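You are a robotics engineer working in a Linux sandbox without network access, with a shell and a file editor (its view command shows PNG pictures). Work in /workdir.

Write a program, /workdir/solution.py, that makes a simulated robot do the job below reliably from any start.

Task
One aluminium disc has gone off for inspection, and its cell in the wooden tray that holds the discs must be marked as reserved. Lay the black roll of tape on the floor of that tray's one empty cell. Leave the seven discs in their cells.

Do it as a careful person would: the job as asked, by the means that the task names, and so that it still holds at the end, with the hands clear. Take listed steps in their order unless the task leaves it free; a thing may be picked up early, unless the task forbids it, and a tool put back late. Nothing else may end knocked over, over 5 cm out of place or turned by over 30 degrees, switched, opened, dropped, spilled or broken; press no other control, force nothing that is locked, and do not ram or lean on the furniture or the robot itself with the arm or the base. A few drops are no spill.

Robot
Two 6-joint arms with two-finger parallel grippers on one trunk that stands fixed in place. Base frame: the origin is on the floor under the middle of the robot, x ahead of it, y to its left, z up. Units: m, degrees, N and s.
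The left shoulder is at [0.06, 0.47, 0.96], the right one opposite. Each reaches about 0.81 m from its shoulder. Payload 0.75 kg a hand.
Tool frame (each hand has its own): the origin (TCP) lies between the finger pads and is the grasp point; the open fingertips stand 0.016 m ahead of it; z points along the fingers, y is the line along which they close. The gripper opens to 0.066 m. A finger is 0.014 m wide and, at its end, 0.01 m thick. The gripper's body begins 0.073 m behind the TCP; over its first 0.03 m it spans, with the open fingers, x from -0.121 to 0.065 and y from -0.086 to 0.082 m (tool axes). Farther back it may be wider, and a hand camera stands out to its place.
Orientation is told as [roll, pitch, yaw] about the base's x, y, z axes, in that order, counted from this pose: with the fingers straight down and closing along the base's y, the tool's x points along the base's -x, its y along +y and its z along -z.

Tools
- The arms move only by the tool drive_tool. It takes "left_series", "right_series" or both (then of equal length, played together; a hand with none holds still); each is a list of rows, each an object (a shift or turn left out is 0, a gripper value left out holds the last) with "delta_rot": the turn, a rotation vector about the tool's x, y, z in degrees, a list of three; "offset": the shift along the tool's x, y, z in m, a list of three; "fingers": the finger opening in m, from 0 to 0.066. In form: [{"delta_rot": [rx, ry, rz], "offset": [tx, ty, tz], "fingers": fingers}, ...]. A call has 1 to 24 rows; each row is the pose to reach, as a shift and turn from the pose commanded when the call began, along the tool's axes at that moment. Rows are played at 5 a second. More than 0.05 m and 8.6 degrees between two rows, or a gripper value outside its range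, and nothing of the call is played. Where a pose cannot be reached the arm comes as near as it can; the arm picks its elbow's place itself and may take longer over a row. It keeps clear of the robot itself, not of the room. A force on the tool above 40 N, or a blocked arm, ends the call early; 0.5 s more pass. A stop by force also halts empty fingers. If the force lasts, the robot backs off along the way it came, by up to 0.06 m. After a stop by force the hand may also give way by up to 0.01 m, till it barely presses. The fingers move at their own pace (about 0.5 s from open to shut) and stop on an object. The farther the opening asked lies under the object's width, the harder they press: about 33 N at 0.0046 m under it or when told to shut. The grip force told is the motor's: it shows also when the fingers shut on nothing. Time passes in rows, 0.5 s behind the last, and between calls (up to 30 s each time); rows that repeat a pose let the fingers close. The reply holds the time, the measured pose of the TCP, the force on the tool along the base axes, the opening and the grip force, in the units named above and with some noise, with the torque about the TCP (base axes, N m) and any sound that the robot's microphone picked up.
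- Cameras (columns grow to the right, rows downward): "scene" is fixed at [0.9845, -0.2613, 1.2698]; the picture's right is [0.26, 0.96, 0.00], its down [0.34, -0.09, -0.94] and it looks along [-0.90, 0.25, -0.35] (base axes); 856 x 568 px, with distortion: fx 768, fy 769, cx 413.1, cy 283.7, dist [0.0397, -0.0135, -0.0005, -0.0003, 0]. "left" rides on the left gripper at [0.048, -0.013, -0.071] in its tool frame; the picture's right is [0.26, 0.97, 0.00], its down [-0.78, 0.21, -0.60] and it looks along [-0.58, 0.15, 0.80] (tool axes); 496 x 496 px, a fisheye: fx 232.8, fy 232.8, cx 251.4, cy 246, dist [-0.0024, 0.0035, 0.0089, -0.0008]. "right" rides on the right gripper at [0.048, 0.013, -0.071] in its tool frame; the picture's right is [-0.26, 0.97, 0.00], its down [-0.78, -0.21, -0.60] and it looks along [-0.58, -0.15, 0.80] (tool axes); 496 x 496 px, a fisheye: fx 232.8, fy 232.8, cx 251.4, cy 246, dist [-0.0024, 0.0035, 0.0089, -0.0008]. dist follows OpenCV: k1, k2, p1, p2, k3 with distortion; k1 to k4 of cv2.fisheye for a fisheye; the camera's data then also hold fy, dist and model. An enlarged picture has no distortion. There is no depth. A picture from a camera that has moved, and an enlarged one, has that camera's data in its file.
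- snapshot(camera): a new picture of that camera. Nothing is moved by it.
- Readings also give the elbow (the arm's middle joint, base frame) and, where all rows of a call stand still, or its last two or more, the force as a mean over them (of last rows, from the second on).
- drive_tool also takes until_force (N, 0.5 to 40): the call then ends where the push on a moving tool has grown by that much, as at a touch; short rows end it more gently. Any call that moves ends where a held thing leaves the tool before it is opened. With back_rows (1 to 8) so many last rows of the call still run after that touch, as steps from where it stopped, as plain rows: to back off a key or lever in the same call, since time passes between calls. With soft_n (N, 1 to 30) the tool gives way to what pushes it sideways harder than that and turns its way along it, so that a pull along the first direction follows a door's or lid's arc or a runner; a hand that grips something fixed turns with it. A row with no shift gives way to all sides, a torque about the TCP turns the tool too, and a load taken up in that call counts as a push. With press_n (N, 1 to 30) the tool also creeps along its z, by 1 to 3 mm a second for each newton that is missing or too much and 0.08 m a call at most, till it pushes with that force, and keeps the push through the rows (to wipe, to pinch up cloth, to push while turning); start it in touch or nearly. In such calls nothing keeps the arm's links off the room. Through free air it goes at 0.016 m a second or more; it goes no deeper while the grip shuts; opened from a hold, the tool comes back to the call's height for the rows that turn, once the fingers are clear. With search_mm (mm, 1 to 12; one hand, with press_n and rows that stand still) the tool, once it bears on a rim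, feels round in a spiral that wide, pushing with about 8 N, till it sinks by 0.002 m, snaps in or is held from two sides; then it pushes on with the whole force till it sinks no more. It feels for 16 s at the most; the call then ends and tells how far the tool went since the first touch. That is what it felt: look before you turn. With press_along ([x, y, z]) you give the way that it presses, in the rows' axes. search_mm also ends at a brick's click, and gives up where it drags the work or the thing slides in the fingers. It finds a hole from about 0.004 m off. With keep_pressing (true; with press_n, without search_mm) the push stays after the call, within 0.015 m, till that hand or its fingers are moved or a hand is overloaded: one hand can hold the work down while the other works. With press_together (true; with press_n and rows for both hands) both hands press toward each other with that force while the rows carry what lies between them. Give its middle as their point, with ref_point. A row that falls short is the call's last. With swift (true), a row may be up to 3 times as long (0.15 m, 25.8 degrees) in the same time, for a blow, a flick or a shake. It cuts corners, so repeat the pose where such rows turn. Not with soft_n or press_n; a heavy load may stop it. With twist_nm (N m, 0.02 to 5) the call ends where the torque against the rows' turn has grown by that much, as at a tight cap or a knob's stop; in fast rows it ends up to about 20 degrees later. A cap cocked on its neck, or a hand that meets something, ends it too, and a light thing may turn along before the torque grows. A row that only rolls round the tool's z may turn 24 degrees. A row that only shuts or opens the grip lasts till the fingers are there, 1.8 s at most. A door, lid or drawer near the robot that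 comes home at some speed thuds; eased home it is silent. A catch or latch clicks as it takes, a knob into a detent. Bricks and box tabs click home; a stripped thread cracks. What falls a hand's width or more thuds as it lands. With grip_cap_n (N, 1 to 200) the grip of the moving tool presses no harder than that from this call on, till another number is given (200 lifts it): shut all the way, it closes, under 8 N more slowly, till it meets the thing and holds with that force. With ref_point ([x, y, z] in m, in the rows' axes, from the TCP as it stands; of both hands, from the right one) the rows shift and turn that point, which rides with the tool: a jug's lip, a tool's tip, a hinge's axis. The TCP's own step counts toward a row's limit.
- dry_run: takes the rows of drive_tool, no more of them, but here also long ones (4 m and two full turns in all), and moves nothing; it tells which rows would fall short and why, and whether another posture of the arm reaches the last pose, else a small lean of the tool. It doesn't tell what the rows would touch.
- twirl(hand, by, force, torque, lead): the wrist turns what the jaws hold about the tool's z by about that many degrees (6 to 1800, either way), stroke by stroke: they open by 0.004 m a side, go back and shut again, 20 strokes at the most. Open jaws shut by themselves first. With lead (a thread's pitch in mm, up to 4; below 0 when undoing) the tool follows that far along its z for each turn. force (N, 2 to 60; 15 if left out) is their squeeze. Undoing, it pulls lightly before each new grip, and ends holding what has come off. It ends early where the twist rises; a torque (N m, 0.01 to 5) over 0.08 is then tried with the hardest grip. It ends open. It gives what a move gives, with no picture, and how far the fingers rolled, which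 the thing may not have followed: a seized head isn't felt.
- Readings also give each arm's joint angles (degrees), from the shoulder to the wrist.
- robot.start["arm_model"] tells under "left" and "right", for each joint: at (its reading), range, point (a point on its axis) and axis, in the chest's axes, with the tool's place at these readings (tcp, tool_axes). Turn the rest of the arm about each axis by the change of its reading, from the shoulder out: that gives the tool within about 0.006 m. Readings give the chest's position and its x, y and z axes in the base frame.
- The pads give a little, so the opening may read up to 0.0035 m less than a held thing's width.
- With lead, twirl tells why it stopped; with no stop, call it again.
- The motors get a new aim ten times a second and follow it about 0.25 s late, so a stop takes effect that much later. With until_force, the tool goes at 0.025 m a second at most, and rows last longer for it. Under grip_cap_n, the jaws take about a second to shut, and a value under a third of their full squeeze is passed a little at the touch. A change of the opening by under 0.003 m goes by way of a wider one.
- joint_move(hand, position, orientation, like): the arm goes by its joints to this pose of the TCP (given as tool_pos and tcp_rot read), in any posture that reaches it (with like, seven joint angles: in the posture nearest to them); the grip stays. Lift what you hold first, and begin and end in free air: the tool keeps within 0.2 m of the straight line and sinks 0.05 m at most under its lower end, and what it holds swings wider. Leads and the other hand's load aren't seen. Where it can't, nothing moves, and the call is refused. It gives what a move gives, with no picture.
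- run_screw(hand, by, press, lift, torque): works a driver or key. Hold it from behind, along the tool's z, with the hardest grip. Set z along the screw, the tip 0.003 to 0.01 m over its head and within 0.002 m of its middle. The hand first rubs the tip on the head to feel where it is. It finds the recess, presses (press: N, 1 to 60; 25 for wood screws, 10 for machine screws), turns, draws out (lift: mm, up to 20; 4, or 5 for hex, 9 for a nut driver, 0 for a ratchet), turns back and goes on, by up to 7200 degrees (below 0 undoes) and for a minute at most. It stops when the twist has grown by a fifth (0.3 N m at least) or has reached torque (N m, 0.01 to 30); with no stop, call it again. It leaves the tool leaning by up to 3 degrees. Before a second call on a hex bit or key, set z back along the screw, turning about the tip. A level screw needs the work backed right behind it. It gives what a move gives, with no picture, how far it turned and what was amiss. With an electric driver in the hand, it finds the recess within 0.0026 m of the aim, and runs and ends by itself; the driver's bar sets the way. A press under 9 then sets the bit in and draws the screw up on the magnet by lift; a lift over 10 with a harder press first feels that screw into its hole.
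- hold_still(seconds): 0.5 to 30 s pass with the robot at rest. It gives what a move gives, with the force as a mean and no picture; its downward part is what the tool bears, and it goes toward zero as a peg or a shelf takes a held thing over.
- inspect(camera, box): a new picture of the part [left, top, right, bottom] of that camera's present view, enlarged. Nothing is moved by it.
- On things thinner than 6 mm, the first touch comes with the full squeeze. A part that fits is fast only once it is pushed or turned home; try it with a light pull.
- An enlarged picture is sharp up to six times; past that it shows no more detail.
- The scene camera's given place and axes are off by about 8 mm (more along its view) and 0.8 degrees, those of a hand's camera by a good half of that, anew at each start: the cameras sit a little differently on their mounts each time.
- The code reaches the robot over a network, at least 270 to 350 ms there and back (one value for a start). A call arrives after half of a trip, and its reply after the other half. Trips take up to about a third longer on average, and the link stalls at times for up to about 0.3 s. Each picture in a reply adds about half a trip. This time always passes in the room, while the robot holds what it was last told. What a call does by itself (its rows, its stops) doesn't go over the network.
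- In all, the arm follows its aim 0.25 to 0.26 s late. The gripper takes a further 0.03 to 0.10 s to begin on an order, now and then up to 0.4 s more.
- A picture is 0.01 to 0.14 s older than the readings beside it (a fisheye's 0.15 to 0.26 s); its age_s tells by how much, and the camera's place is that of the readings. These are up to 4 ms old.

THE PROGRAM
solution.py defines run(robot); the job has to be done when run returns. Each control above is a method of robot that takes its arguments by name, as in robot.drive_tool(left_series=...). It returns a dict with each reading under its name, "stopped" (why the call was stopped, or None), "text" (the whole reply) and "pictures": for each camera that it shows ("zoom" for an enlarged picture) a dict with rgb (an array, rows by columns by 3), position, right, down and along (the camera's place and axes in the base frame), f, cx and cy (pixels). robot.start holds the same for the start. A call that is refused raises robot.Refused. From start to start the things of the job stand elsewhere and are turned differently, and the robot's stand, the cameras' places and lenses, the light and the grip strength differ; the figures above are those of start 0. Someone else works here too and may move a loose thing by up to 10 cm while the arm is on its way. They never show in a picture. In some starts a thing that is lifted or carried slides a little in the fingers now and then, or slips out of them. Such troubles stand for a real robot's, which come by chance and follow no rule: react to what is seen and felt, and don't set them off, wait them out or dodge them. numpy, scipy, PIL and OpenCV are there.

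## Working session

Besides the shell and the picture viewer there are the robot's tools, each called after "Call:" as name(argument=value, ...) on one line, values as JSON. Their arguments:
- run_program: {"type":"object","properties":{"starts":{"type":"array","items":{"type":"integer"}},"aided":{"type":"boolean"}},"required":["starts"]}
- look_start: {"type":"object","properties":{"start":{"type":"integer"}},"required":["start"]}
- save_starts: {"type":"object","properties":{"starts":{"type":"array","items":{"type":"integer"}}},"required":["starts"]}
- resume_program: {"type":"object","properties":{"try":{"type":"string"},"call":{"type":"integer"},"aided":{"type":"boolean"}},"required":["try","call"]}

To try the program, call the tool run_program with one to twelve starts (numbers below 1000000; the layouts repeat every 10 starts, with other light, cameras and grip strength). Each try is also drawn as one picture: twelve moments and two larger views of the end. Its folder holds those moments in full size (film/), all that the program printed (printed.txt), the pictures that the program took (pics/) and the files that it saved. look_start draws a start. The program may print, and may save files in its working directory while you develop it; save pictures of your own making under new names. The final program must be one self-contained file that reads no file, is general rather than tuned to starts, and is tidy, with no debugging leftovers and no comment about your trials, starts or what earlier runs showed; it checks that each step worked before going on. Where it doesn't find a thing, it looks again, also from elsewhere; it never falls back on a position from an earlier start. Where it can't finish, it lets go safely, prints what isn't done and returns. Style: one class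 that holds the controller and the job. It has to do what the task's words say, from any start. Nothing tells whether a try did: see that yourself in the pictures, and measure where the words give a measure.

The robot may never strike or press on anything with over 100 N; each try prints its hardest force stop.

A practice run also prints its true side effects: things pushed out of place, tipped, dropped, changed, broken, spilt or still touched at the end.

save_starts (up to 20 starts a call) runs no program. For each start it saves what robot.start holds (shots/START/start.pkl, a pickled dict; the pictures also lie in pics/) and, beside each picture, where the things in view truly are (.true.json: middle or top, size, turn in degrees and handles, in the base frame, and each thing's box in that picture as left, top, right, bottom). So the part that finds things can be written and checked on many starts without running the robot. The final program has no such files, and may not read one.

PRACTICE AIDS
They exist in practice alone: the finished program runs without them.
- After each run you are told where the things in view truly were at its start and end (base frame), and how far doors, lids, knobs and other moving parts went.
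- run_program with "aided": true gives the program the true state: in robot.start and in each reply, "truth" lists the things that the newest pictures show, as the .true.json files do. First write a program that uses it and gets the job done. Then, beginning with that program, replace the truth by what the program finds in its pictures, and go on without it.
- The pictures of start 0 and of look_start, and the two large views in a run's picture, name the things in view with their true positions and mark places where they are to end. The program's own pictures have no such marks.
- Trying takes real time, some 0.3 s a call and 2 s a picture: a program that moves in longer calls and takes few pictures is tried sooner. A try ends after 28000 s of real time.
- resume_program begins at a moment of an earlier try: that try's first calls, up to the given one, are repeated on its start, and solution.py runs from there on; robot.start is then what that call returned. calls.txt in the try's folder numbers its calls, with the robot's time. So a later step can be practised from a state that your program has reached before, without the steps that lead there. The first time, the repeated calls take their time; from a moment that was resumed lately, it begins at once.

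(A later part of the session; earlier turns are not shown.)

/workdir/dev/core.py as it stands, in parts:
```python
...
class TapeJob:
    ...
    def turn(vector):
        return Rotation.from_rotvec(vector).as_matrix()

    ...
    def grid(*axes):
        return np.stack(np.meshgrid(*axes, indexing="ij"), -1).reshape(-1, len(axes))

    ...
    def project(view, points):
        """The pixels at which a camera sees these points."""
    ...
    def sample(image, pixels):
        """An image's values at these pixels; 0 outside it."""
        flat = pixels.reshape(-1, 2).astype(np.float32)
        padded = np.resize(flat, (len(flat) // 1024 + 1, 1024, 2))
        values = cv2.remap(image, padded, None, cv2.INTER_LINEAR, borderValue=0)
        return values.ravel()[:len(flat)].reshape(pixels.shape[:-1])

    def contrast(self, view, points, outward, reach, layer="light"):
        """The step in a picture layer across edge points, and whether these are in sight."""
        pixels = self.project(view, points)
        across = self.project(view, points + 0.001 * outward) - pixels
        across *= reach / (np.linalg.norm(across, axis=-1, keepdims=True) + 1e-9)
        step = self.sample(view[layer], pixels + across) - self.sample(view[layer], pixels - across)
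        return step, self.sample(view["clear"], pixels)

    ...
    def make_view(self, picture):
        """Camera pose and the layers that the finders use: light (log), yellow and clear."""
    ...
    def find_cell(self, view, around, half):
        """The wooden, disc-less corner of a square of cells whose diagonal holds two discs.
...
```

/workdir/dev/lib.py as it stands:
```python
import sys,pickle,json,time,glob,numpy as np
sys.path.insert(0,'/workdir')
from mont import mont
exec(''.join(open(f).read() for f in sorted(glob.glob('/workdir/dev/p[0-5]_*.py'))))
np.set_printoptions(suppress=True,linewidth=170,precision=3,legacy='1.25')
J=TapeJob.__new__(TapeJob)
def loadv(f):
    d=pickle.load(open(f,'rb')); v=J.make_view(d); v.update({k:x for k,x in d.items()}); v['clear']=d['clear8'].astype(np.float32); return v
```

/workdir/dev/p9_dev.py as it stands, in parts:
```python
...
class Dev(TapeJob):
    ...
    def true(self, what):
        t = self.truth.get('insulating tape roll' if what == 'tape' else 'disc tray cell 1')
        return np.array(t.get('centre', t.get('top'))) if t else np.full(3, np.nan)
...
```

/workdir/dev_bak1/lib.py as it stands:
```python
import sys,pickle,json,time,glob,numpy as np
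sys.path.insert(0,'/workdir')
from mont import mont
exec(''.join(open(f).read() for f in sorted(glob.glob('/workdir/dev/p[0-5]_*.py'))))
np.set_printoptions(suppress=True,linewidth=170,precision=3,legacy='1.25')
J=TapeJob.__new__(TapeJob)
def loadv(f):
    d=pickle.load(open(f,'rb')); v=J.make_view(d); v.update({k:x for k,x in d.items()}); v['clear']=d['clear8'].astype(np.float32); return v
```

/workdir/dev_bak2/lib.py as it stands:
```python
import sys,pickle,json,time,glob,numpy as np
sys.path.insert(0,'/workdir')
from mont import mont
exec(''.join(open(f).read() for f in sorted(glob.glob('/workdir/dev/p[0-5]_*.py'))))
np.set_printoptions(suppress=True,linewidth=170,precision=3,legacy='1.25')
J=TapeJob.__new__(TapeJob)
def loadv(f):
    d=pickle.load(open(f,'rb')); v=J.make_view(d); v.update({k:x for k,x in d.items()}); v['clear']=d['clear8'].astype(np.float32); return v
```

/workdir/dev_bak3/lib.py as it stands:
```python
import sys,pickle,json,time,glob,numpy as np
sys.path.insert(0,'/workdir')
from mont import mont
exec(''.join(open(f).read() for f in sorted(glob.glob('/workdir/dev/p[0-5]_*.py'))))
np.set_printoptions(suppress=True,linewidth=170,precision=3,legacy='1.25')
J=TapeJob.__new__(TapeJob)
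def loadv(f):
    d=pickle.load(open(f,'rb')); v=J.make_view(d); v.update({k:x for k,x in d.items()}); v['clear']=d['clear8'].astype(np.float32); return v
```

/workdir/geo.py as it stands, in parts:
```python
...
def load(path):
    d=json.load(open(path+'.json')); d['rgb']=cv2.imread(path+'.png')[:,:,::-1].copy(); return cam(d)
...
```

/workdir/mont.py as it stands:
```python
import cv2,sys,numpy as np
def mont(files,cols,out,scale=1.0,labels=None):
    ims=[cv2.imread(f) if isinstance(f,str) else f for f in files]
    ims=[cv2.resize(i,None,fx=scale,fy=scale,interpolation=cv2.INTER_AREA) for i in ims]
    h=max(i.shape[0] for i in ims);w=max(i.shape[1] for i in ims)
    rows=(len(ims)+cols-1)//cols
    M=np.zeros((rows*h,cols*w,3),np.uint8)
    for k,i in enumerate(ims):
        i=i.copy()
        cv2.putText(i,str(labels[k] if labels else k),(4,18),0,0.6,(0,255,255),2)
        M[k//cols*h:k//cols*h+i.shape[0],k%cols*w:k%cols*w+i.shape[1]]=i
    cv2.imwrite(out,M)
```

```bash
cd /workdir; for s in 029_start225 029_start245 029_start13 028_start225; do echo == $s; grep -E '^(HOLD|TIP)' runs/$s/log.txt | sed -E 's/was \[[^]]*\]//; s/sc .*//' | tr '\n' ' ' | sed 's/TIP \([^H]*\)/TIP \1\n/g'; done; echo; sed -n '/^PICK True/,/^HOLD/p' runs/029_start13/log.txt | head -12 | cut -c1-150;  sed -n '/^PICK True/,/^HOLD/p' runs/028_start225/log.txt | grep -v LOOK| cut -c1-150 | head -70
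```

```text
== 029_start225
HOLD [ 0.2 26.4  7.5]  lean 4.1 side 0.8  HOLD [ 0.2 25.8  7.1]  lean -0.0 side 0.4  TIP 10 0 200 177 171 168 164 
HOLD [ 1.6 26.3 19.9]  lean 6.7 side 1.3  HOLD [ 1.6 26.3 19.9]  lean 6.5 side 1.8  TIP 10 0 200 180 183 183 183 
HOLD [ 1.1 25.4 28. ]  lean 9.5 side 3.8  HOLD [ 1.1 25.4 25.1]  lean 8.6 side 0.9  TIP 15 0 200 179 170 164 163 
HOLD [ 1.2 26.4 14. ]  lean 11.7 side 1.4  HOLD [ 1.4 26.4 13.6]  lean 12.4 side 0.5  TIP 10 0 200 182 181 181 181 
HOLD [ 0.7 26.4 14.9]  lean 5.9 side 0.0  HOLD [ 0.5 26.4 14.7]  lean 5.5 side -0.3  TIP 10 0 200 179 177 176 177 
HOLD [ 0.7 26.4 14. ]  lean 15.0 side -0.4  HOLD [ 0.9 26.6 13.9]  lean 15.2 side -0.8  TIP 15 0 200 179 179 179 179 
HOLD [ 1.6 26.1 14.3]  lean 11.6 side 1.8  HOLD [ 1.5 26.  14. ]  lean 12.1 side 1.2  TIP 10 0 200 175 175 175 175 
HOLD [ 1.  26.4 13.3]  lean 6.4 side -0.8  HOLD [ 0.6 26.4 12.8]  lean 2.5 side -0.9  TIP 10 0 200 179 181 179 175 
HOLD [ 0.6 25.8 14.2]  lean 17.2 side 0.1  HOLD [ 0.8 26.  14.4]  lean 12.2 side 0.5  TIP 15 0 200 178 178 178 168 
HOLD [ 1.1 26.6 11.6]  lean 11.5 side 0.9  HOLD [ 1.2 26.6 11.4]  lean 5.0 side -1.0  TIP 10 0 200 183 183 177 177 
HOLD [ 1.1 26.  14.5]  lean 12.9 side 1.6  HOLD [ 0.8 26.5 14.8]  lean 12.2 side 0.7  TIP 10 0 200 178 178 178 178 
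HOLD [ 0.5 26.7 12. ]  lean 14.9 side -0.7  HOLD [ 1.3 26.2 11.1]  lean 15.4 side 0.2  TIP 15 0 200 185 185 185 181 
== 029_start245
TIP 10 0 200 398 
HOLD [  0.6 -26.6  13.2]  lean 10.2 side -1.5  HOLD [  0.7 -26.7  13.1]  lean 10.6 side -0.2  TIP 10 0 200 181 181 181 181 
HOLD [ 1.4 25.5 14.7]  lean 17.3 side -0.8  HOLD [ 1.  25.1 13.5]  lean 5.0 side -0.1  TIP 15 0 200 173 173 172 168 
HOLD [ 1.5 26.2 14.2]  lean 11.2 side 1.7  HOLD [ 1.5 25.3 11.4]  lean 7.9 side -0.2  TIP 10 0 200 179 179 179 179 
HOLD [ 0.5 26.4 12.4]  lean 5.4 side -0.2  HOLD [ 0.8 25.9 13. ]  lean 1.0 side -0.1  TIP 10 0 200 177 174 170 170 
HOLD [ 1.2 26.1 13.8]  lean 15.0 side 0.5  HOLD [ 1.  26.  13.5]  lean 14.6 side -0.1  TIP 15 0 200 180 180 179 180 
HOLD [ 1.1 26.4 12.6]  lean 10.7 side 0.2  HOLD [ 1.2 26.  11.3]  lean 9.7 side -0.2  TIP 10 0 200 182 182 180 180 
HOLD [ 0.9 26.2 18.2]  lean 6.7 side 1.3  HOLD [ 0.6 26.1 18.3]  lean 6.6 side 1.3  TIP 10 0 200 178 176 176 176 
HOLD [ 1.4 26.2 14.3]  lean 17.6 side -0.2  HOLD [ 1.5 26.  14.3]  lean 18.4 side -0.6  TIP 15 0 200 184 184 184 184 
HOLD [ 1.2 26.  12.8]  lean 9.3 side 1.0  HOLD [ 1.  25.4 18.7]  lean 5.4 side 0.6  TIP 10 0 200 174 174 166 166 
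HOLD [ 1.3 26.3 12.7]  lean 12.0 side 0.2  HOLD [ 1.4 25.5 10. ]  lean 7.6 side -0.7  TIP 10 0 200 181 181 181 181 
HOLD [ 1.1 26.2 13.4]  lean 17.6 side -0.7  HOLD [ 1.5 26.2 13.2]  lean 17.7 side -0.5  TIP 15 0 200 183 183 182 183 
== 029_start13
HOLD [  5.1 -25.7  12.5]  lean 43.9 side 0.1  HOLD [  5.1 -25.7  12.6]  lean 43.4 side 0.1  TIP 45 0 200 205 198 198 198 TIP 45 0 200 398 
HOLD [ 4.7 25.9 14.6]  lean 43.0 side -0.8  HOLD [ 4.5 25.4 14.6]  lean 42.3 side 0.1  TIP 45 0 200 193 188 188 188 
HOLD [  5.3 -24.9  11. ]  lean 43.4 side -0.3  HOLD [  5.2 -25.3  11.3]  lean 42.9 side -0.2  TIP 45 0 200 203 194 194 193 
HOLD [  5.6 -25.6  13. ]  lean 44.2 side 0.2  HOLD [  5.7 -25.6  12.8]  lean 44.0 side 0.1  TIP 45 0 200 195 197 197 197 
HOLD [  5.8 -25.5  13. ]  lean 43.6 side -0.3  HOLD [  5.5 -25.3  13.3]  lean 43.2 side -0.0  TIP 45 0 200 194 195 195 194 
HOLD [  6.3 -26.1  16. ]  lean 43.6 side 0.2  HOLD [  6.2 -26.   15.9]  lean 43.3 side -0.0  TIP 45 0 200 193 192 192 184 
HOLD [  5.7 -25.6  14. ]  lean 43.6 side -0.2  HOLD [  5.6 -25.8  14.2]  lean 43.0 side -0.0  TIP 45 0 200 196 190 189 191 
HOLD [  5.2 -25.7  13.6]  lean 43.3 side -0.0  HOLD [  5.1 -25.9  13.7]  lean 42.9 side -0.0  TIP 45 0 200 201 195 195 195 
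HOLD [  5.  -25.8  14.3]  lean 43.2 side -0.2  HOLD [  5.  -25.9  14.8]  lean 43.0 side 0.1  TIP 45 0 200 198 195 195 191 
HOLD [  5.5 -25.6  15.7]  lean 43.7 side 0.2  HOLD [  5.6 -25.6  15.8]  lean 43.8 side 0.0  TIP 45 0 200 191 190 190 190 
HOLD [  5.2 -25.3  14. ]  lean 45.0 side 0.1  HOLD [  5.2 -25.1  13.8]  lean 44.4 side 0.1  TIP 45 0 200 193 190 190 190 
== 028_start225
HOLD [ 4.1 25.   9.8]  lean 44.7 side -0.6  HOLD [ 3.9 24.9 10.2]  lean 44.5 side -0.1  TIP 45 0.004 200 218 217 217 217 
HOLD [ 3.5 26.1 15.4]  lean 33.0 side -0.9  HOLD [ 4.4 26.5 16.2]  lean 35.5 side 0.0  TIP 35 0 200 183 186 186 186 
HOLD [ 5.  25.7 14.7]  lean 43.1 side 0.1  HOLD [ 4.9 25.6 14.7]  lean 43.0 side 0.4  TIP 45 0 12 204 201 200 200 
HOLD [ 3.8 25.1 11.3]  lean 41.1 side 1.5  HOLD [ 3.7 25.1 11.6]  lean 40.7 side 1.7  TIP 45 0.004 200 217 204 203 205 
HOLD None 0.0 TIP 35 0 200 180 0 
HOLD None 0.0001 TIP 45 0 12 203 1 
HOLD [ 4.1 24.8  9.9]  lean 42.4 side -0.1  HOLD [ 3.5 25.5 10.8]  lean 41.9 side -0.7  TIP 45 0.004 200 218 212 213 213 
HOLD [ 2.9 25.8 13.7]  lean 35.1 side -1.6  HOLD [ 2.5 26.3 14.8]  lean 29.5 side -1.5  TIP 35 0 200 194 194 194 188 
HOLD [ 4.8 25.8 14.2]  lean 43.9 side -0.4  HOLD [ 4.9 25.8 15.7]  lean 39.8 side 0.2  TIP 45 0 12 200 199 200 192 
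HOLD [ 3.7 24.6 10.2]  lean 43.5 side 0.6  HOLD [ 3.5 24.9 10.6]  lean 43.3 side 0.9  TIP 45 0.004 200 206 204 203 203 
HOLD [ 3.8 25.5 14.8]  lean 35.1 side -0.7  HOLD [ 4.1 25.5 14.6]  lean 35.5 side 0.1  TIP 35 0 200 184 184 184 184 
HOLD None 0.0001 TIP 45 0 12 198 1 
HOLD None 0.0001 TIP 45 0.004 200 205 1 
HOLD None 0.0 TIP 35 0 200 188 0 
HOLD [ 4.8 25.5 13.6]  lean 44.0 side -0.1  HOLD [ 4.7 25.6 13.8]  lean 43.8 side 0.1  TIP 45 0 12 204 202 202 202 

PICK True 0.0205
FORCE 32.8
  drive #38 r 61.5 by [ 0.  0. 71.] err [ -0.9  -3.  -29.3] 3.0 F [0.4, -1.7, -9.3] w 0.0204 mg 155 
  drive #39 r 63.4 by [ 1.  3. 29.] err [0.4 0.1 0.2] 0.1 F [-0.9, -0.5, -8.8] w 0.0198 mg 150 
LOOK v05 #40 right True tool [0.361 0.012 0.993] E [ 0.1  2.7 -0.1] dz -8.1 lens [-1.5  5.5 -1.2] 0.69 TAPE [0.386, 0.0, 0.981] 2
HOLD [  5.1 -25.7  12.5] was [  8.2 -24.5  12.7] lean 43.9 side 0.1 sc 0.76 err [-0.3  2.5 -0.8] tilt 1.7
PICK True 0.0193
FORCE 32.7
  drive #119 r 184.8 by [ 0.  0. 70.] err [ -3.1  -2.4 -23.4] 2.8 F [0.2, 0.2, -11.0] w 0.0188 mg 226 
  drive #120 r 186.5 by [ 3.  2. 23.] err [-0.3  0.2  0.2] 0.1 F [0.5, 0.5, -11.0] w 0.0188 mg 221 
LOOK v14 #121 right True tool [ 0.326 -0.06   0.993] E [-0.5  2.7 -0.1] dz -7.6 lens [-1.5  5.5 -1.1] 0.7 TAPE [0.309, -0.043, 0.979] 2
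HOLD [ 4.7 25.9 14.6] was [ 8.2 24.5 12.7] lean 43.0 side -0.8 sc 0.71 err [-1.3  2.  -0.3] tilt 2.2
PICK True 0.0218
FORCE 32.3
  drive #39 l 65.0 by [ 0.  0. 70.] err [ -2.2   1.6 -28.3] 2.9 F [-0.2, 0.3, -9.3] w 0.0217 mg 121 
  drive #40 l 66.8 by [ 2. -2. 28.] err [ 0.   0.9 -0.3] 0.1 F [0.8, 0.1, -9.2] w 0.0217 mg 118 
HOLD [ 4.1 25.   9.8] was [ 6.8 24.5  8.4] lean 44.7 side -0.6 sc 0.72 err [ 4.5  3.6 -0.8] tilt 0.9
PICK True 0.0183
FORCE 32.9
  drive #98 l 155.3 by [ 0.  0. 68.] err [ -0.9   1.5 -25.7] 2.6 F [-0.1, -0.9, -9.1] w 0.0186 mg 124 
  drive #99 l 157.2 by [ 1. -2. 26.] err [-0.6  0.3  0.7] 0.2 F [-0.4, 0.1, -9.2] w 0.0186 mg 122 
HOLD [ 3.5 26.1 15.4] was [ 6.6 24.5 13.9] lean 33.0 side -0.9 sc 0.75 err [ 2.5  3.6 -0.2] tilt 2.7
PICK True 0.0204
FORCE 10.1
  drive #158 l 250.8 by [ 0.  0. 70.] err [ -2.9   1.2 -24.7] 2.9 F [-0.6, 0.7, -9.1] w 0.0201 mg 157 
  drive #159 l 252.6 by [ 3. -1. 25.] err [-0.8 -0.3 -0.9] 0.4 F [-0.5, -1.1, -8.7] w 0.0201 mg 154 
HOLD [ 5.  25.7 14.7] was [ 8.2 24.5 12.7] lean 43.1 side 0.1 sc 0.68 err [ 4.7  3.4 -1.5] tilt 2.2
PICK True 0.0217
FORCE 33.5
  drive #217 l 342.8 by [ 0.  0. 70.] err [ -1.8   1.7 -25.1] 2.7 F [0.5, -0.3, -9.5] w 0.0204 mg 157 
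  drive #218 l 344.7 by [ 2. -2. 25.] err [0.1 1.  0.4] 0.5 F [4.6, -1.6, -7.2] w 0.0204 mg 154 
HOLD [ 3.8 25.1 11.3] was [ 6.8 24.5  8.4] lean 41.1 side 1.5 sc 0.68 err [ 4.4  2.8 -1.6] tilt 4.4
PICK True 0.018
FORCE 32.8
  drive #279 l 437.4 by [ 0.  0. 68.] err [ -0.7   2.2 -23.6] 2.5 F [-0.8, 3.3, -1.4] w 0.0 mg 125 stopped in row 10 (left hand): the held thing left 
HOLD None 0.0
PICK True 0.0203
FORCE 9.6
  drive #317 l 497.4 by [ 0.  0. 70.] err [ -0.6   1.5 -21.9] 2.0 F [4.7, -3.1, 2.7] w 0.0001 mg 150 stopped in row 10 (left hand): the held thing lef
HOLD None 0.0001
PICK True 0.0218
FORCE 32.9
  drive #356 l 556.6 by [ 0.  0. 70.] err [ -3.1   1.5 -25.9] 2.8 F [0.2, 0.0, -9.1] w 0.0217 mg 145 
  drive #357 l 558.5 by [ 3. -2. 26.] err [ 0.   0.2 -0.1] 0.1 F [1.3, -2.2, -7.5] w 0.0212 mg 142 
HOLD [ 4.1 24.8  9.9] was [ 6.8 24.5  8.4] lean 42.4 side -0.1 sc 0.73 err [ 3.9  3.6 -1.3] tilt 2.9
PICK True 0.0195
FORCE 33.1
  drive #418 l 650.5 by [ 0.  0. 70.] err [ -1.9   2.4 -25.6] 2.7 F [0.0, -0.5, -9.2] w 0.0194 mg 124 
  drive #419 l 652.3 by [ 2. -2. 26.] err [0.4 0.3 0.1] 0.3 F [0.9, 0.2, -8.5] w 0.0194 mg 121 
HOLD [ 2.9 25.8 13.7] was [ 6.6 24.5 13.9] lean 35.1 side -1.6 sc 0.73 err [ 2.4  4.1 -1.4] tilt 1.5
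PICK True 0.02
FORCE 9.6
  drive #480 l 747.7 by [ 0.  0. 71.] err [ -2.1   2.3 -23.9] 2.8 F [1.0, -1.2, -7.9] w 0.0199 mg 158 
  drive #481 l 749.6 by [ 2. -2. 24.] err [ 0.1  0.4 -0.1] 0.4 F [1.2, 0.3, -9.6] w 0.0199 mg 155 
HOLD [ 4.8 25.8 14.2] was [ 8.2 24.5 12.7] lean 43.9 side -0.4 sc 0.69 err [ 4.5  3.9 -1. ] tilt 1.7
PICK True 0.0208
FORCE 33.4
  drive #540 l 840.8 by [ 0.  0. 70.] err [ -3.3   0.7 -25.4] 2.5 F [-0.6, -0.2, -8.7] w 0.0204 mg 159 
  drive #541 l 842.6 by [ 3. -1. 25.] err [-0.1  1.3 -0.4] 0.5 F [0.9, -0.1, -9.2] w 0.0204 mg 154 
HOLD [ 3.7 24.6 10.2] was [ 6.8 24.5  8.4] lean 43.5 side 0.6 sc 0.69 err [ 4.   3.5 -0.9] tilt 1.7
PICK True 0.0184
FORCE 32.9
  drive #599 l 930.9 by [ 0.  0. 70.] err [ -1.    1.7 -25.4] 2.6 F [0.3, -0.5, -8.2] w 0.0184 mg 127 
  drive #600 l 932.8 by [ 1. -2. 25.] err [-0.8  0.2 -1. ] 0.3 F [2.1, -1.1, -7.6] w 0.0184 mg 125 
HOLD [ 3.8 25.5 14.8] was [ 6.6 24.5 13.9] lean 35.1 side -0.7 sc 0.78 err [ 2.9  3.9 -2.6] tilt 0.6
PICK True 0.0198
FORCE 9.6
  drive #658 l 1023.9 by [ 0.  0. 71.] err [ -1.4   1.6 -22.4] 2.2 F [0.4, 0.4, -8.7] w 0.0168 mg 158 
  drive #659 l 1024.9 by [ 1. -2. 22.] err [ -1.1   2.4 -21.8] 2.4 F [-0.1, 1.2, 0.8] w 0.0001 mg 157 stopped in row 1 (left hand): the held thing lef
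HOLD None 0.0001
PICK True 0.0205
FORCE 33.0
  drive #698 l 1083.5 by [ 0.  0. 70.] err [ -1.6   0.5 -23.3] 2.2 F [6.4, -3.7, 2.5] w 0.0001 mg 143 stopped in row 10 (left hand): the held thing le
HOLD None 0.0001
PICK True 0.0188
FORCE 32.8
  drive #737 l 1142.5 by [ 0.  0. 68.] err [ -1.   -0.6 -23.4] 2.0 F [6.0, -4.2, 3.0] w 0.0 mg 110 stopped in row 10 (left hand): the held thing left 
HOLD None 0.0
PICK True 0.0204
FORCE 9.8
  drive #776 l 1203.6 by [ 0.  0. 71.] err [ -2.7   1.4 -25.8] 2.8 F [-0.5, -0.5, -9.6] w 0.0202 mg 144 
  drive #777 l 1205.5 by [ 3. -1. 26.] err [ 1.   0.8 -0.5] 0.2 F [0.8, 1.2, -9.9] w 0.0202 mg 141 
```

```bash
cd /workdir; cat > dev/t_crop.py <<'E'
from lib import *
import random
def crop(v,c):
    t=np.arange(-.09,.0901,.001); P=J.grid(t,t,[0.]).reshape(len(t),len(t),3)@J.turn([0,0,c['yaw']]).T+np.r_[c['p'][:2],J.WALL_TOP]
    px=J.project(v,P).astype(np.float32)
    im=cv2.remap(v['rgb'][:,:,::-1].copy(),px,None,cv2.INTER_LINEAR)
    im[J.sample(v['clear'],px)<.5]=(0,90,0)
    return im
ims=[];L=[]
for s in range(200,224):
    r=pickle.load(open(f'shots/{s}/start.pkl','rb')); v=J.make_view(r['pictures']['scene']); c=J.find_cell(v,[.55,0],.7)
    if c: ims.append(crop(v,c));L.append(s)
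fs=sorted(glob.glob('runs/01[018]_*/v00.pkl')+glob.glob('runs/026_*/v0[0-3].pkl'))
for f in fs:
    v=loadv(f); c=J.find_cell(v,[.6,0],.45)
    if c: ims.append(crop(v,c));L.append(f.split('start')[1][:-4])
mont(ims,10,'m1.png',1,L)
E
OMP_NUM_THREADS=1 python3 dev/t_crop.py
```

```text
(no output)
```

View /workdir/m1.png

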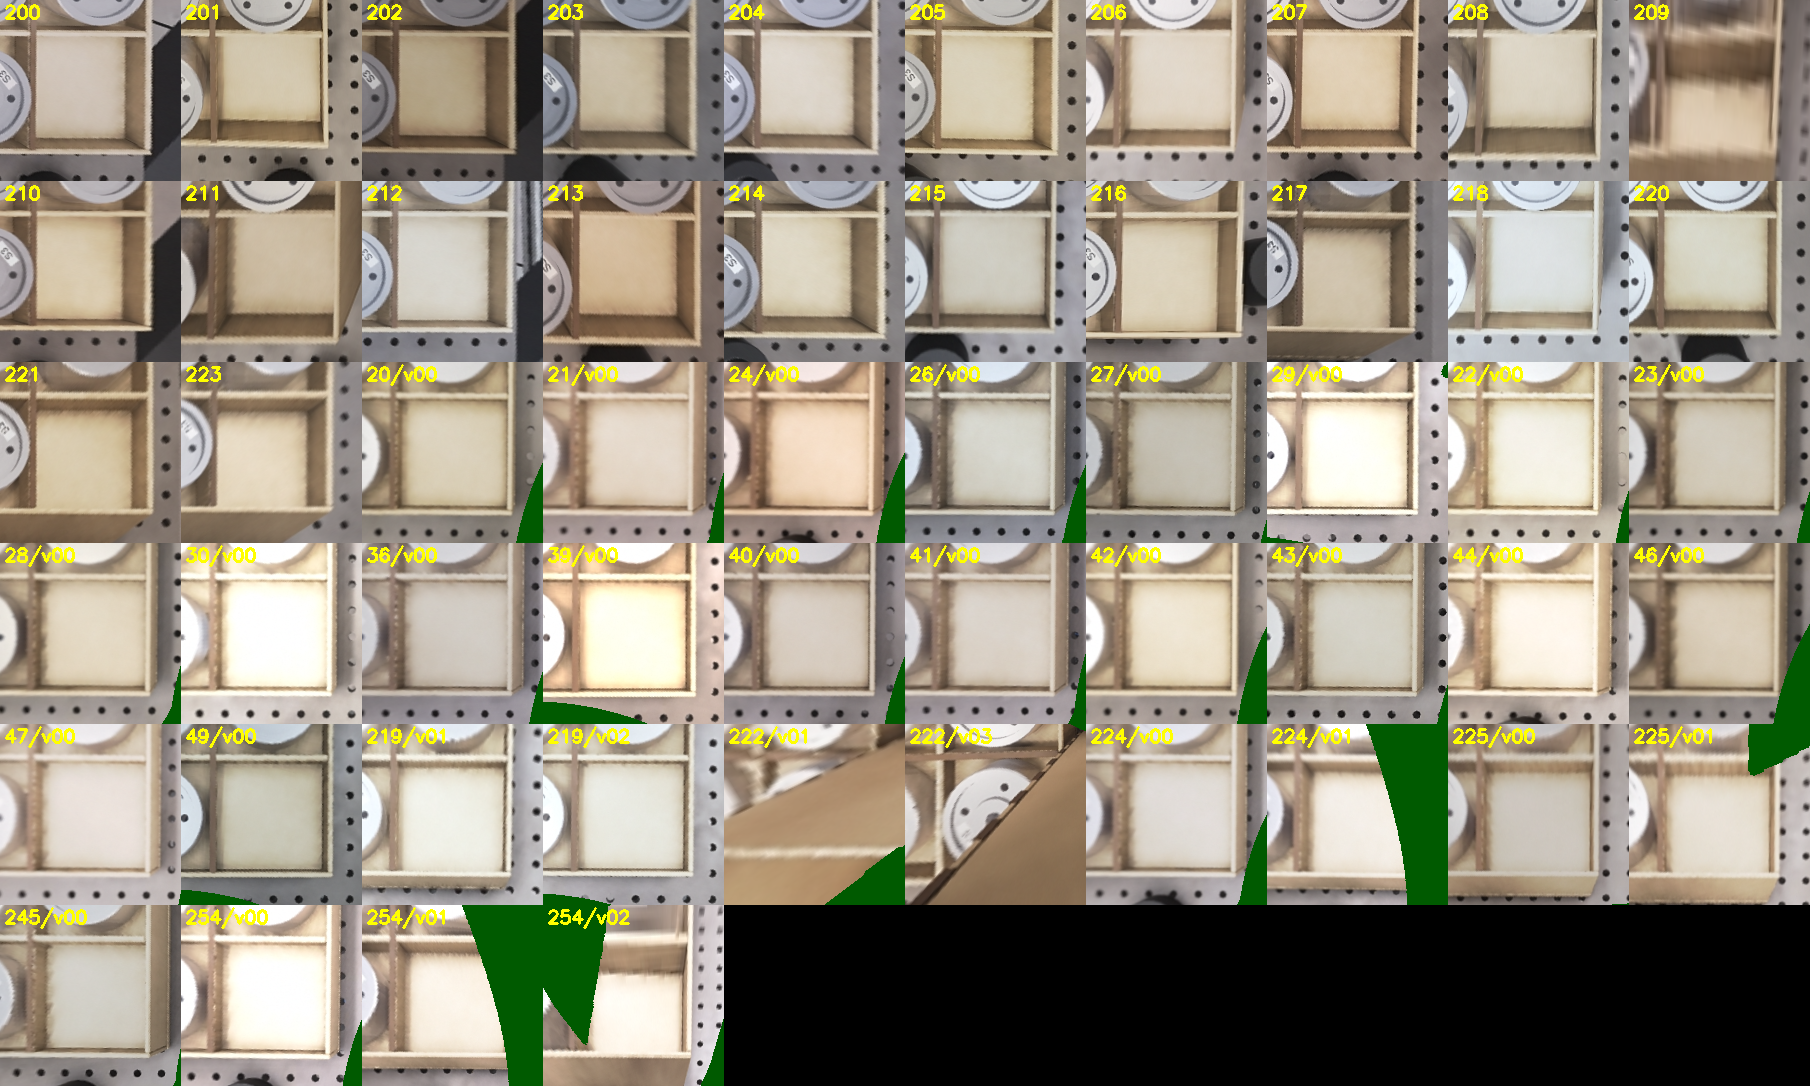

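```bash
cd /workdir; cat > dev/t_walls.py <<'E'
from lib import *
from multiprocessing import Pool
def walls(self, view, cell):
    strip = self.grid(np.arange(0.043, 0.071, 0.001), np.linspace(-0.04, 0.04, 17), [0.0]).reshape(-1, 17, 3)
    out = []
    for quarter in range(4):
        R = self.turn([0, 0, cell["yaw"] + quarter * np.pi / 2])
        step, seen = self.contrast(view, np.r_[cell["p"][:2], self.WALL_TOP] + strip @ R.T, R[:, 0], 1.2)
        seen = seen.min(0) > 0.9
        if seen.sum() >= 8:
            lo, hi = np.percentile(step[:, seen], [30, 70], axis=1)
            out.append(max(lo.max(), -hi.min()))
    return out
def load(f):
    if isinstance(f,int):
        r=pickle.load(open(f'shots/{f}/start.pkl','rb')); v=J.make_view(r['pictures']['scene'])
        T={t['name']:t for t in json.load(open(f'shots/{f}/pics/000_scene.true.json'))['things']}
        return v,T
    v=loadv(f); return v,v.get('truth',{})
def one(f):
    v,T=load(f)
    if 'disc tray cell 1' not in T or v.get('opening',1)<.06 or '026_start222' in str(f) and f[-6:-4]>'03': return
    top=np.array(T['disc tray cell 1']['top'])
    c=J.find_cell(v,[.6,0],.45); res=[]
    if c: res.append((str(f),'true' if np.linalg.norm(c['p']-top)<.05 else 'FALSE',np.round(walls(J,v,c),2),round(c['score'],2)))
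    yaw=np.radians(T['disc tray cell 1']['yaw']); R=J.turn([0,0,yaw])
    box=top+R@[-.1465,.358,0]; box[2]=1.0
    if v['p'][2]>1.06:
        at=v['p']+(box-v['p'])*(J.WALL_TOP-v['p'][2])/(box[2]-v['p'][2])
        rng=np.random.default_rng(1)
        for k in range(30):
            p=at+np.r_[rng.uniform(-.12,.12,2),0]
            px=J.project(v,p[None])
            if J.sample(v['clear'],px)[0]>.9 and J.sample(v['yellow'],px)[0]>.04:
                res.append((str(f),'synth',np.round(walls(J,v,dict(p=p,yaw=yaw)),2),p))
    return res
F=list(range(0,40))+list(range(200,260))+sorted(glob.glob('runs/01[01289]_*/v*.pkl')+glob.glob('runs/02[016]_*/v*.pkl'))
with Pool(2) as P: R=[x for o in P.imap(one,F,8) if o for x in o]
pickle.dump(R,open('walls.pkl','wb'))
T=[r for r in R if r[1]=='true']; S=[r for r in R if r[1]=='synth']
print(len(T),len(S)); print([r for r in R if r[1]=='FALSE'])
m=lambda r: min(r[2]) if len(r[2]) else -1
for r in sorted(T,key=m)[:25]: print(r)
print('sides seen',np.bincount([len(r[2]) for r in T]))
for th in (.03,.04,.05,.06,.08): print(th,np.mean([m(r)>th and len(r[2])>=3 for r in T]),np.mean([m(r)>th and len(r[2])>=3 for r in S]))
E
time OMP_NUM_THREADS=1 python3 dev/t_walls.py
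```

```text
362 3839
[('38', 'FALSE', array([0.01, 0.  , 0.23, 0.1 ]), 1.0), ('runs/018_start43/v04.pkl', 'FALSE', array([0.  , 0.01, 0.09]), 0.5), ('runs/018_start43/v08.pkl', 'FALSE', array([0.  , 0.01, 0.09]), 0.5), ('runs/018_start48/v01.pkl', 'FALSE', array([0.06, 0.07]), 0.76), ('runs/019_start13/v06.pkl', 'FALSE', array([0.03, 0.07, 0.1 ]), 0.38), ('runs/020_start34/v11.pkl', 'FALSE', array([-0.  ,  0.01,  0.04,  0.  ]), 0.47), ('runs/021_start34/v01.pkl', 'FALSE', array([0.09, 0.2 ]), 0.43), ('runs/026_start222/v01.pkl', 'FALSE', array([0.24, 0.  , 0.29, 0.01]), 0.95), ('runs/026_start222/v03.pkl', 'FALSE', array([0.01, 0.  , 0.12, 0.29]), 0.5)]
('11', 'true', array([0.42, 0.35, 0.01, 0.16]), 1.0)
('runs/011_start30/v13.pkl', 'true', array([0.01, 0.46, 0.3 , 0.24]), 0.83)
('230', 'true', array([0.25, 0.31, 0.26, 0.02]), 1.0)
('runs/011_start23/v09.pkl', 'true', array([0.52, 0.39, 0.02]), 0.83)
('runs/011_start36/v06.pkl', 'true', array([0.5 , 0.02, 0.32, 0.27]), 1.0)
('runs/018_start43/v01.pkl', 'true', array([0.02, 0.12, 0.11]), 1.0)
('6', 'true', array([0.2 , 0.31, 0.31, 0.03]), 1.0)
('runs/011_start23/v08.pkl', 'true', array([0.44, 0.33, 0.35, 0.03]), 0.83)
('39', 'true', array([0.52, 0.69, 0.04, 0.13]), 1.0)
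('228', 'true', array([0.47, 0.38, 0.04, 0.32]), 1.0)
('241', 'true', array([0.52, 0.36, 0.04, 0.2 ]), 1.0)
('236', 'true', array([0.46, 0.39, 0.05, 0.19]), 1.0)
('36', 'true', array([0.32, 0.28, 0.06, 0.13]), 1.0)
('208', 'true', array([0.42, 0.45, 0.06, 0.13]), 1.0)
('232', 'true', array([0.28, 0.33, 0.33, 0.06]), 1.0)
('257', 'true', array([0.51, 0.48, 0.06, 0.23]), 1.0)
('runs/011_start30/v12.pkl', 'true', array([0.06, 0.46, 0.21, 0.25]), 0.84)
('runs/011_start36/v05.pkl', 'true', array([0.44, 0.06, 0.28, 0.29]), 1.0)
('1', 'true', array([0.39, 0.36, 0.07, 0.4 ]), 1.0)
('253', 'true', array([0.49, 0.31, 0.07, 0.17]), 1.0)
('runs/012_start25/v12.pkl', 'true', array([0.09, 0.07, 0.12, 0.08]), 1.0)
('runs/019_start26/v07.pkl', 'true', array([0.4 , 0.07, 0.23, 0.13]), 1.0)
('runs/021_start25/v05.pkl', 'true', array([0.27, 0.17, 0.07, 0.24]), 1.0)
('32', 'true', array([0.4 , 0.32, 0.08, 0.32]), 1.0)
('runs/020_start25/v03.pkl', 'true', array([0.12, 0.29, 0.26, 0.08]), 1.0)
sides seen [  0   0   1  28 333]
0.03 0.9751381215469613 0.0
0.04 0.9668508287292817 0.0
0.05 0.9640883977900553 0.0
0.06 0.9475138121546961 0.0
0.08 0.925414364640884 0.0
real	2m23.359s
user	3m40.531s
sys	0m23.533s
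```

```bash
cd /workdir; python3 - <<'E'
import pickle,numpy as np
R=pickle.load(open('walls.pkl','rb'))
for th in (.04,.05,.06,.08,.1):
    print(th,[(k,np.bincount([(r[2]>th).sum() for r in R if r[1]==k],minlength=5)) for k in ('true','FALSE','synth')])
print([r for r in R if r[1]=='true' and (r[2]>.07).sum()<3])
E
python3 - <<'E'
import sys; sys.path.insert(0,'/workdir/dev')
from lib import *
mont([f'/workdir/shots/{s}/pics/000_scene.png' for s in (38,219,222,209)],2,'/workdir/m1.png',.9,[38,219,222,209])
E
```

```text
0.04 [('true', array([  0,   0,   3,  35, 324])), ('FALSE', array([1, 2, 6, 0, 0])), ('synth', array([2792,  921,  120,    6,    0]))]
0.05 [('true', array([  0,   0,   3,  36, 323])), ('FALSE', array([1, 2, 6, 0, 0])), ('synth', array([2862,  867,  106,    4,    0]))]
0.06 [('true', array([  0,   0,   3,  42, 317])), ('FALSE', array([1, 3, 5, 0, 0])), ('synth', array([2929,  810,   98,    2,    0]))]
0.08 [('true', array([  0,   0,   4,  49, 309])), ('FALSE', array([2, 3, 4, 0, 0])), ('synth', array([3044,  716,   78,    1,    0]))]
0.1 [('true', array([  0,   1,   3,  62, 296])), ('FALSE', array([5, 2, 2, 0, 0])), ('synth', array([3130,  652,   57,    0,    0]))]
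[('runs/011_start23/v09.pkl', 'true', array([0.52, 0.39, 0.02]), np.float64(0.83)), ('runs/018_start43/v01.pkl', 'true', array([0.02, 0.12, 0.11]), np.float64(1.0)), ('runs/021_start19/v18.pkl', 'true', array([0.5 , 0.44]), np.float64(1.0))]
```

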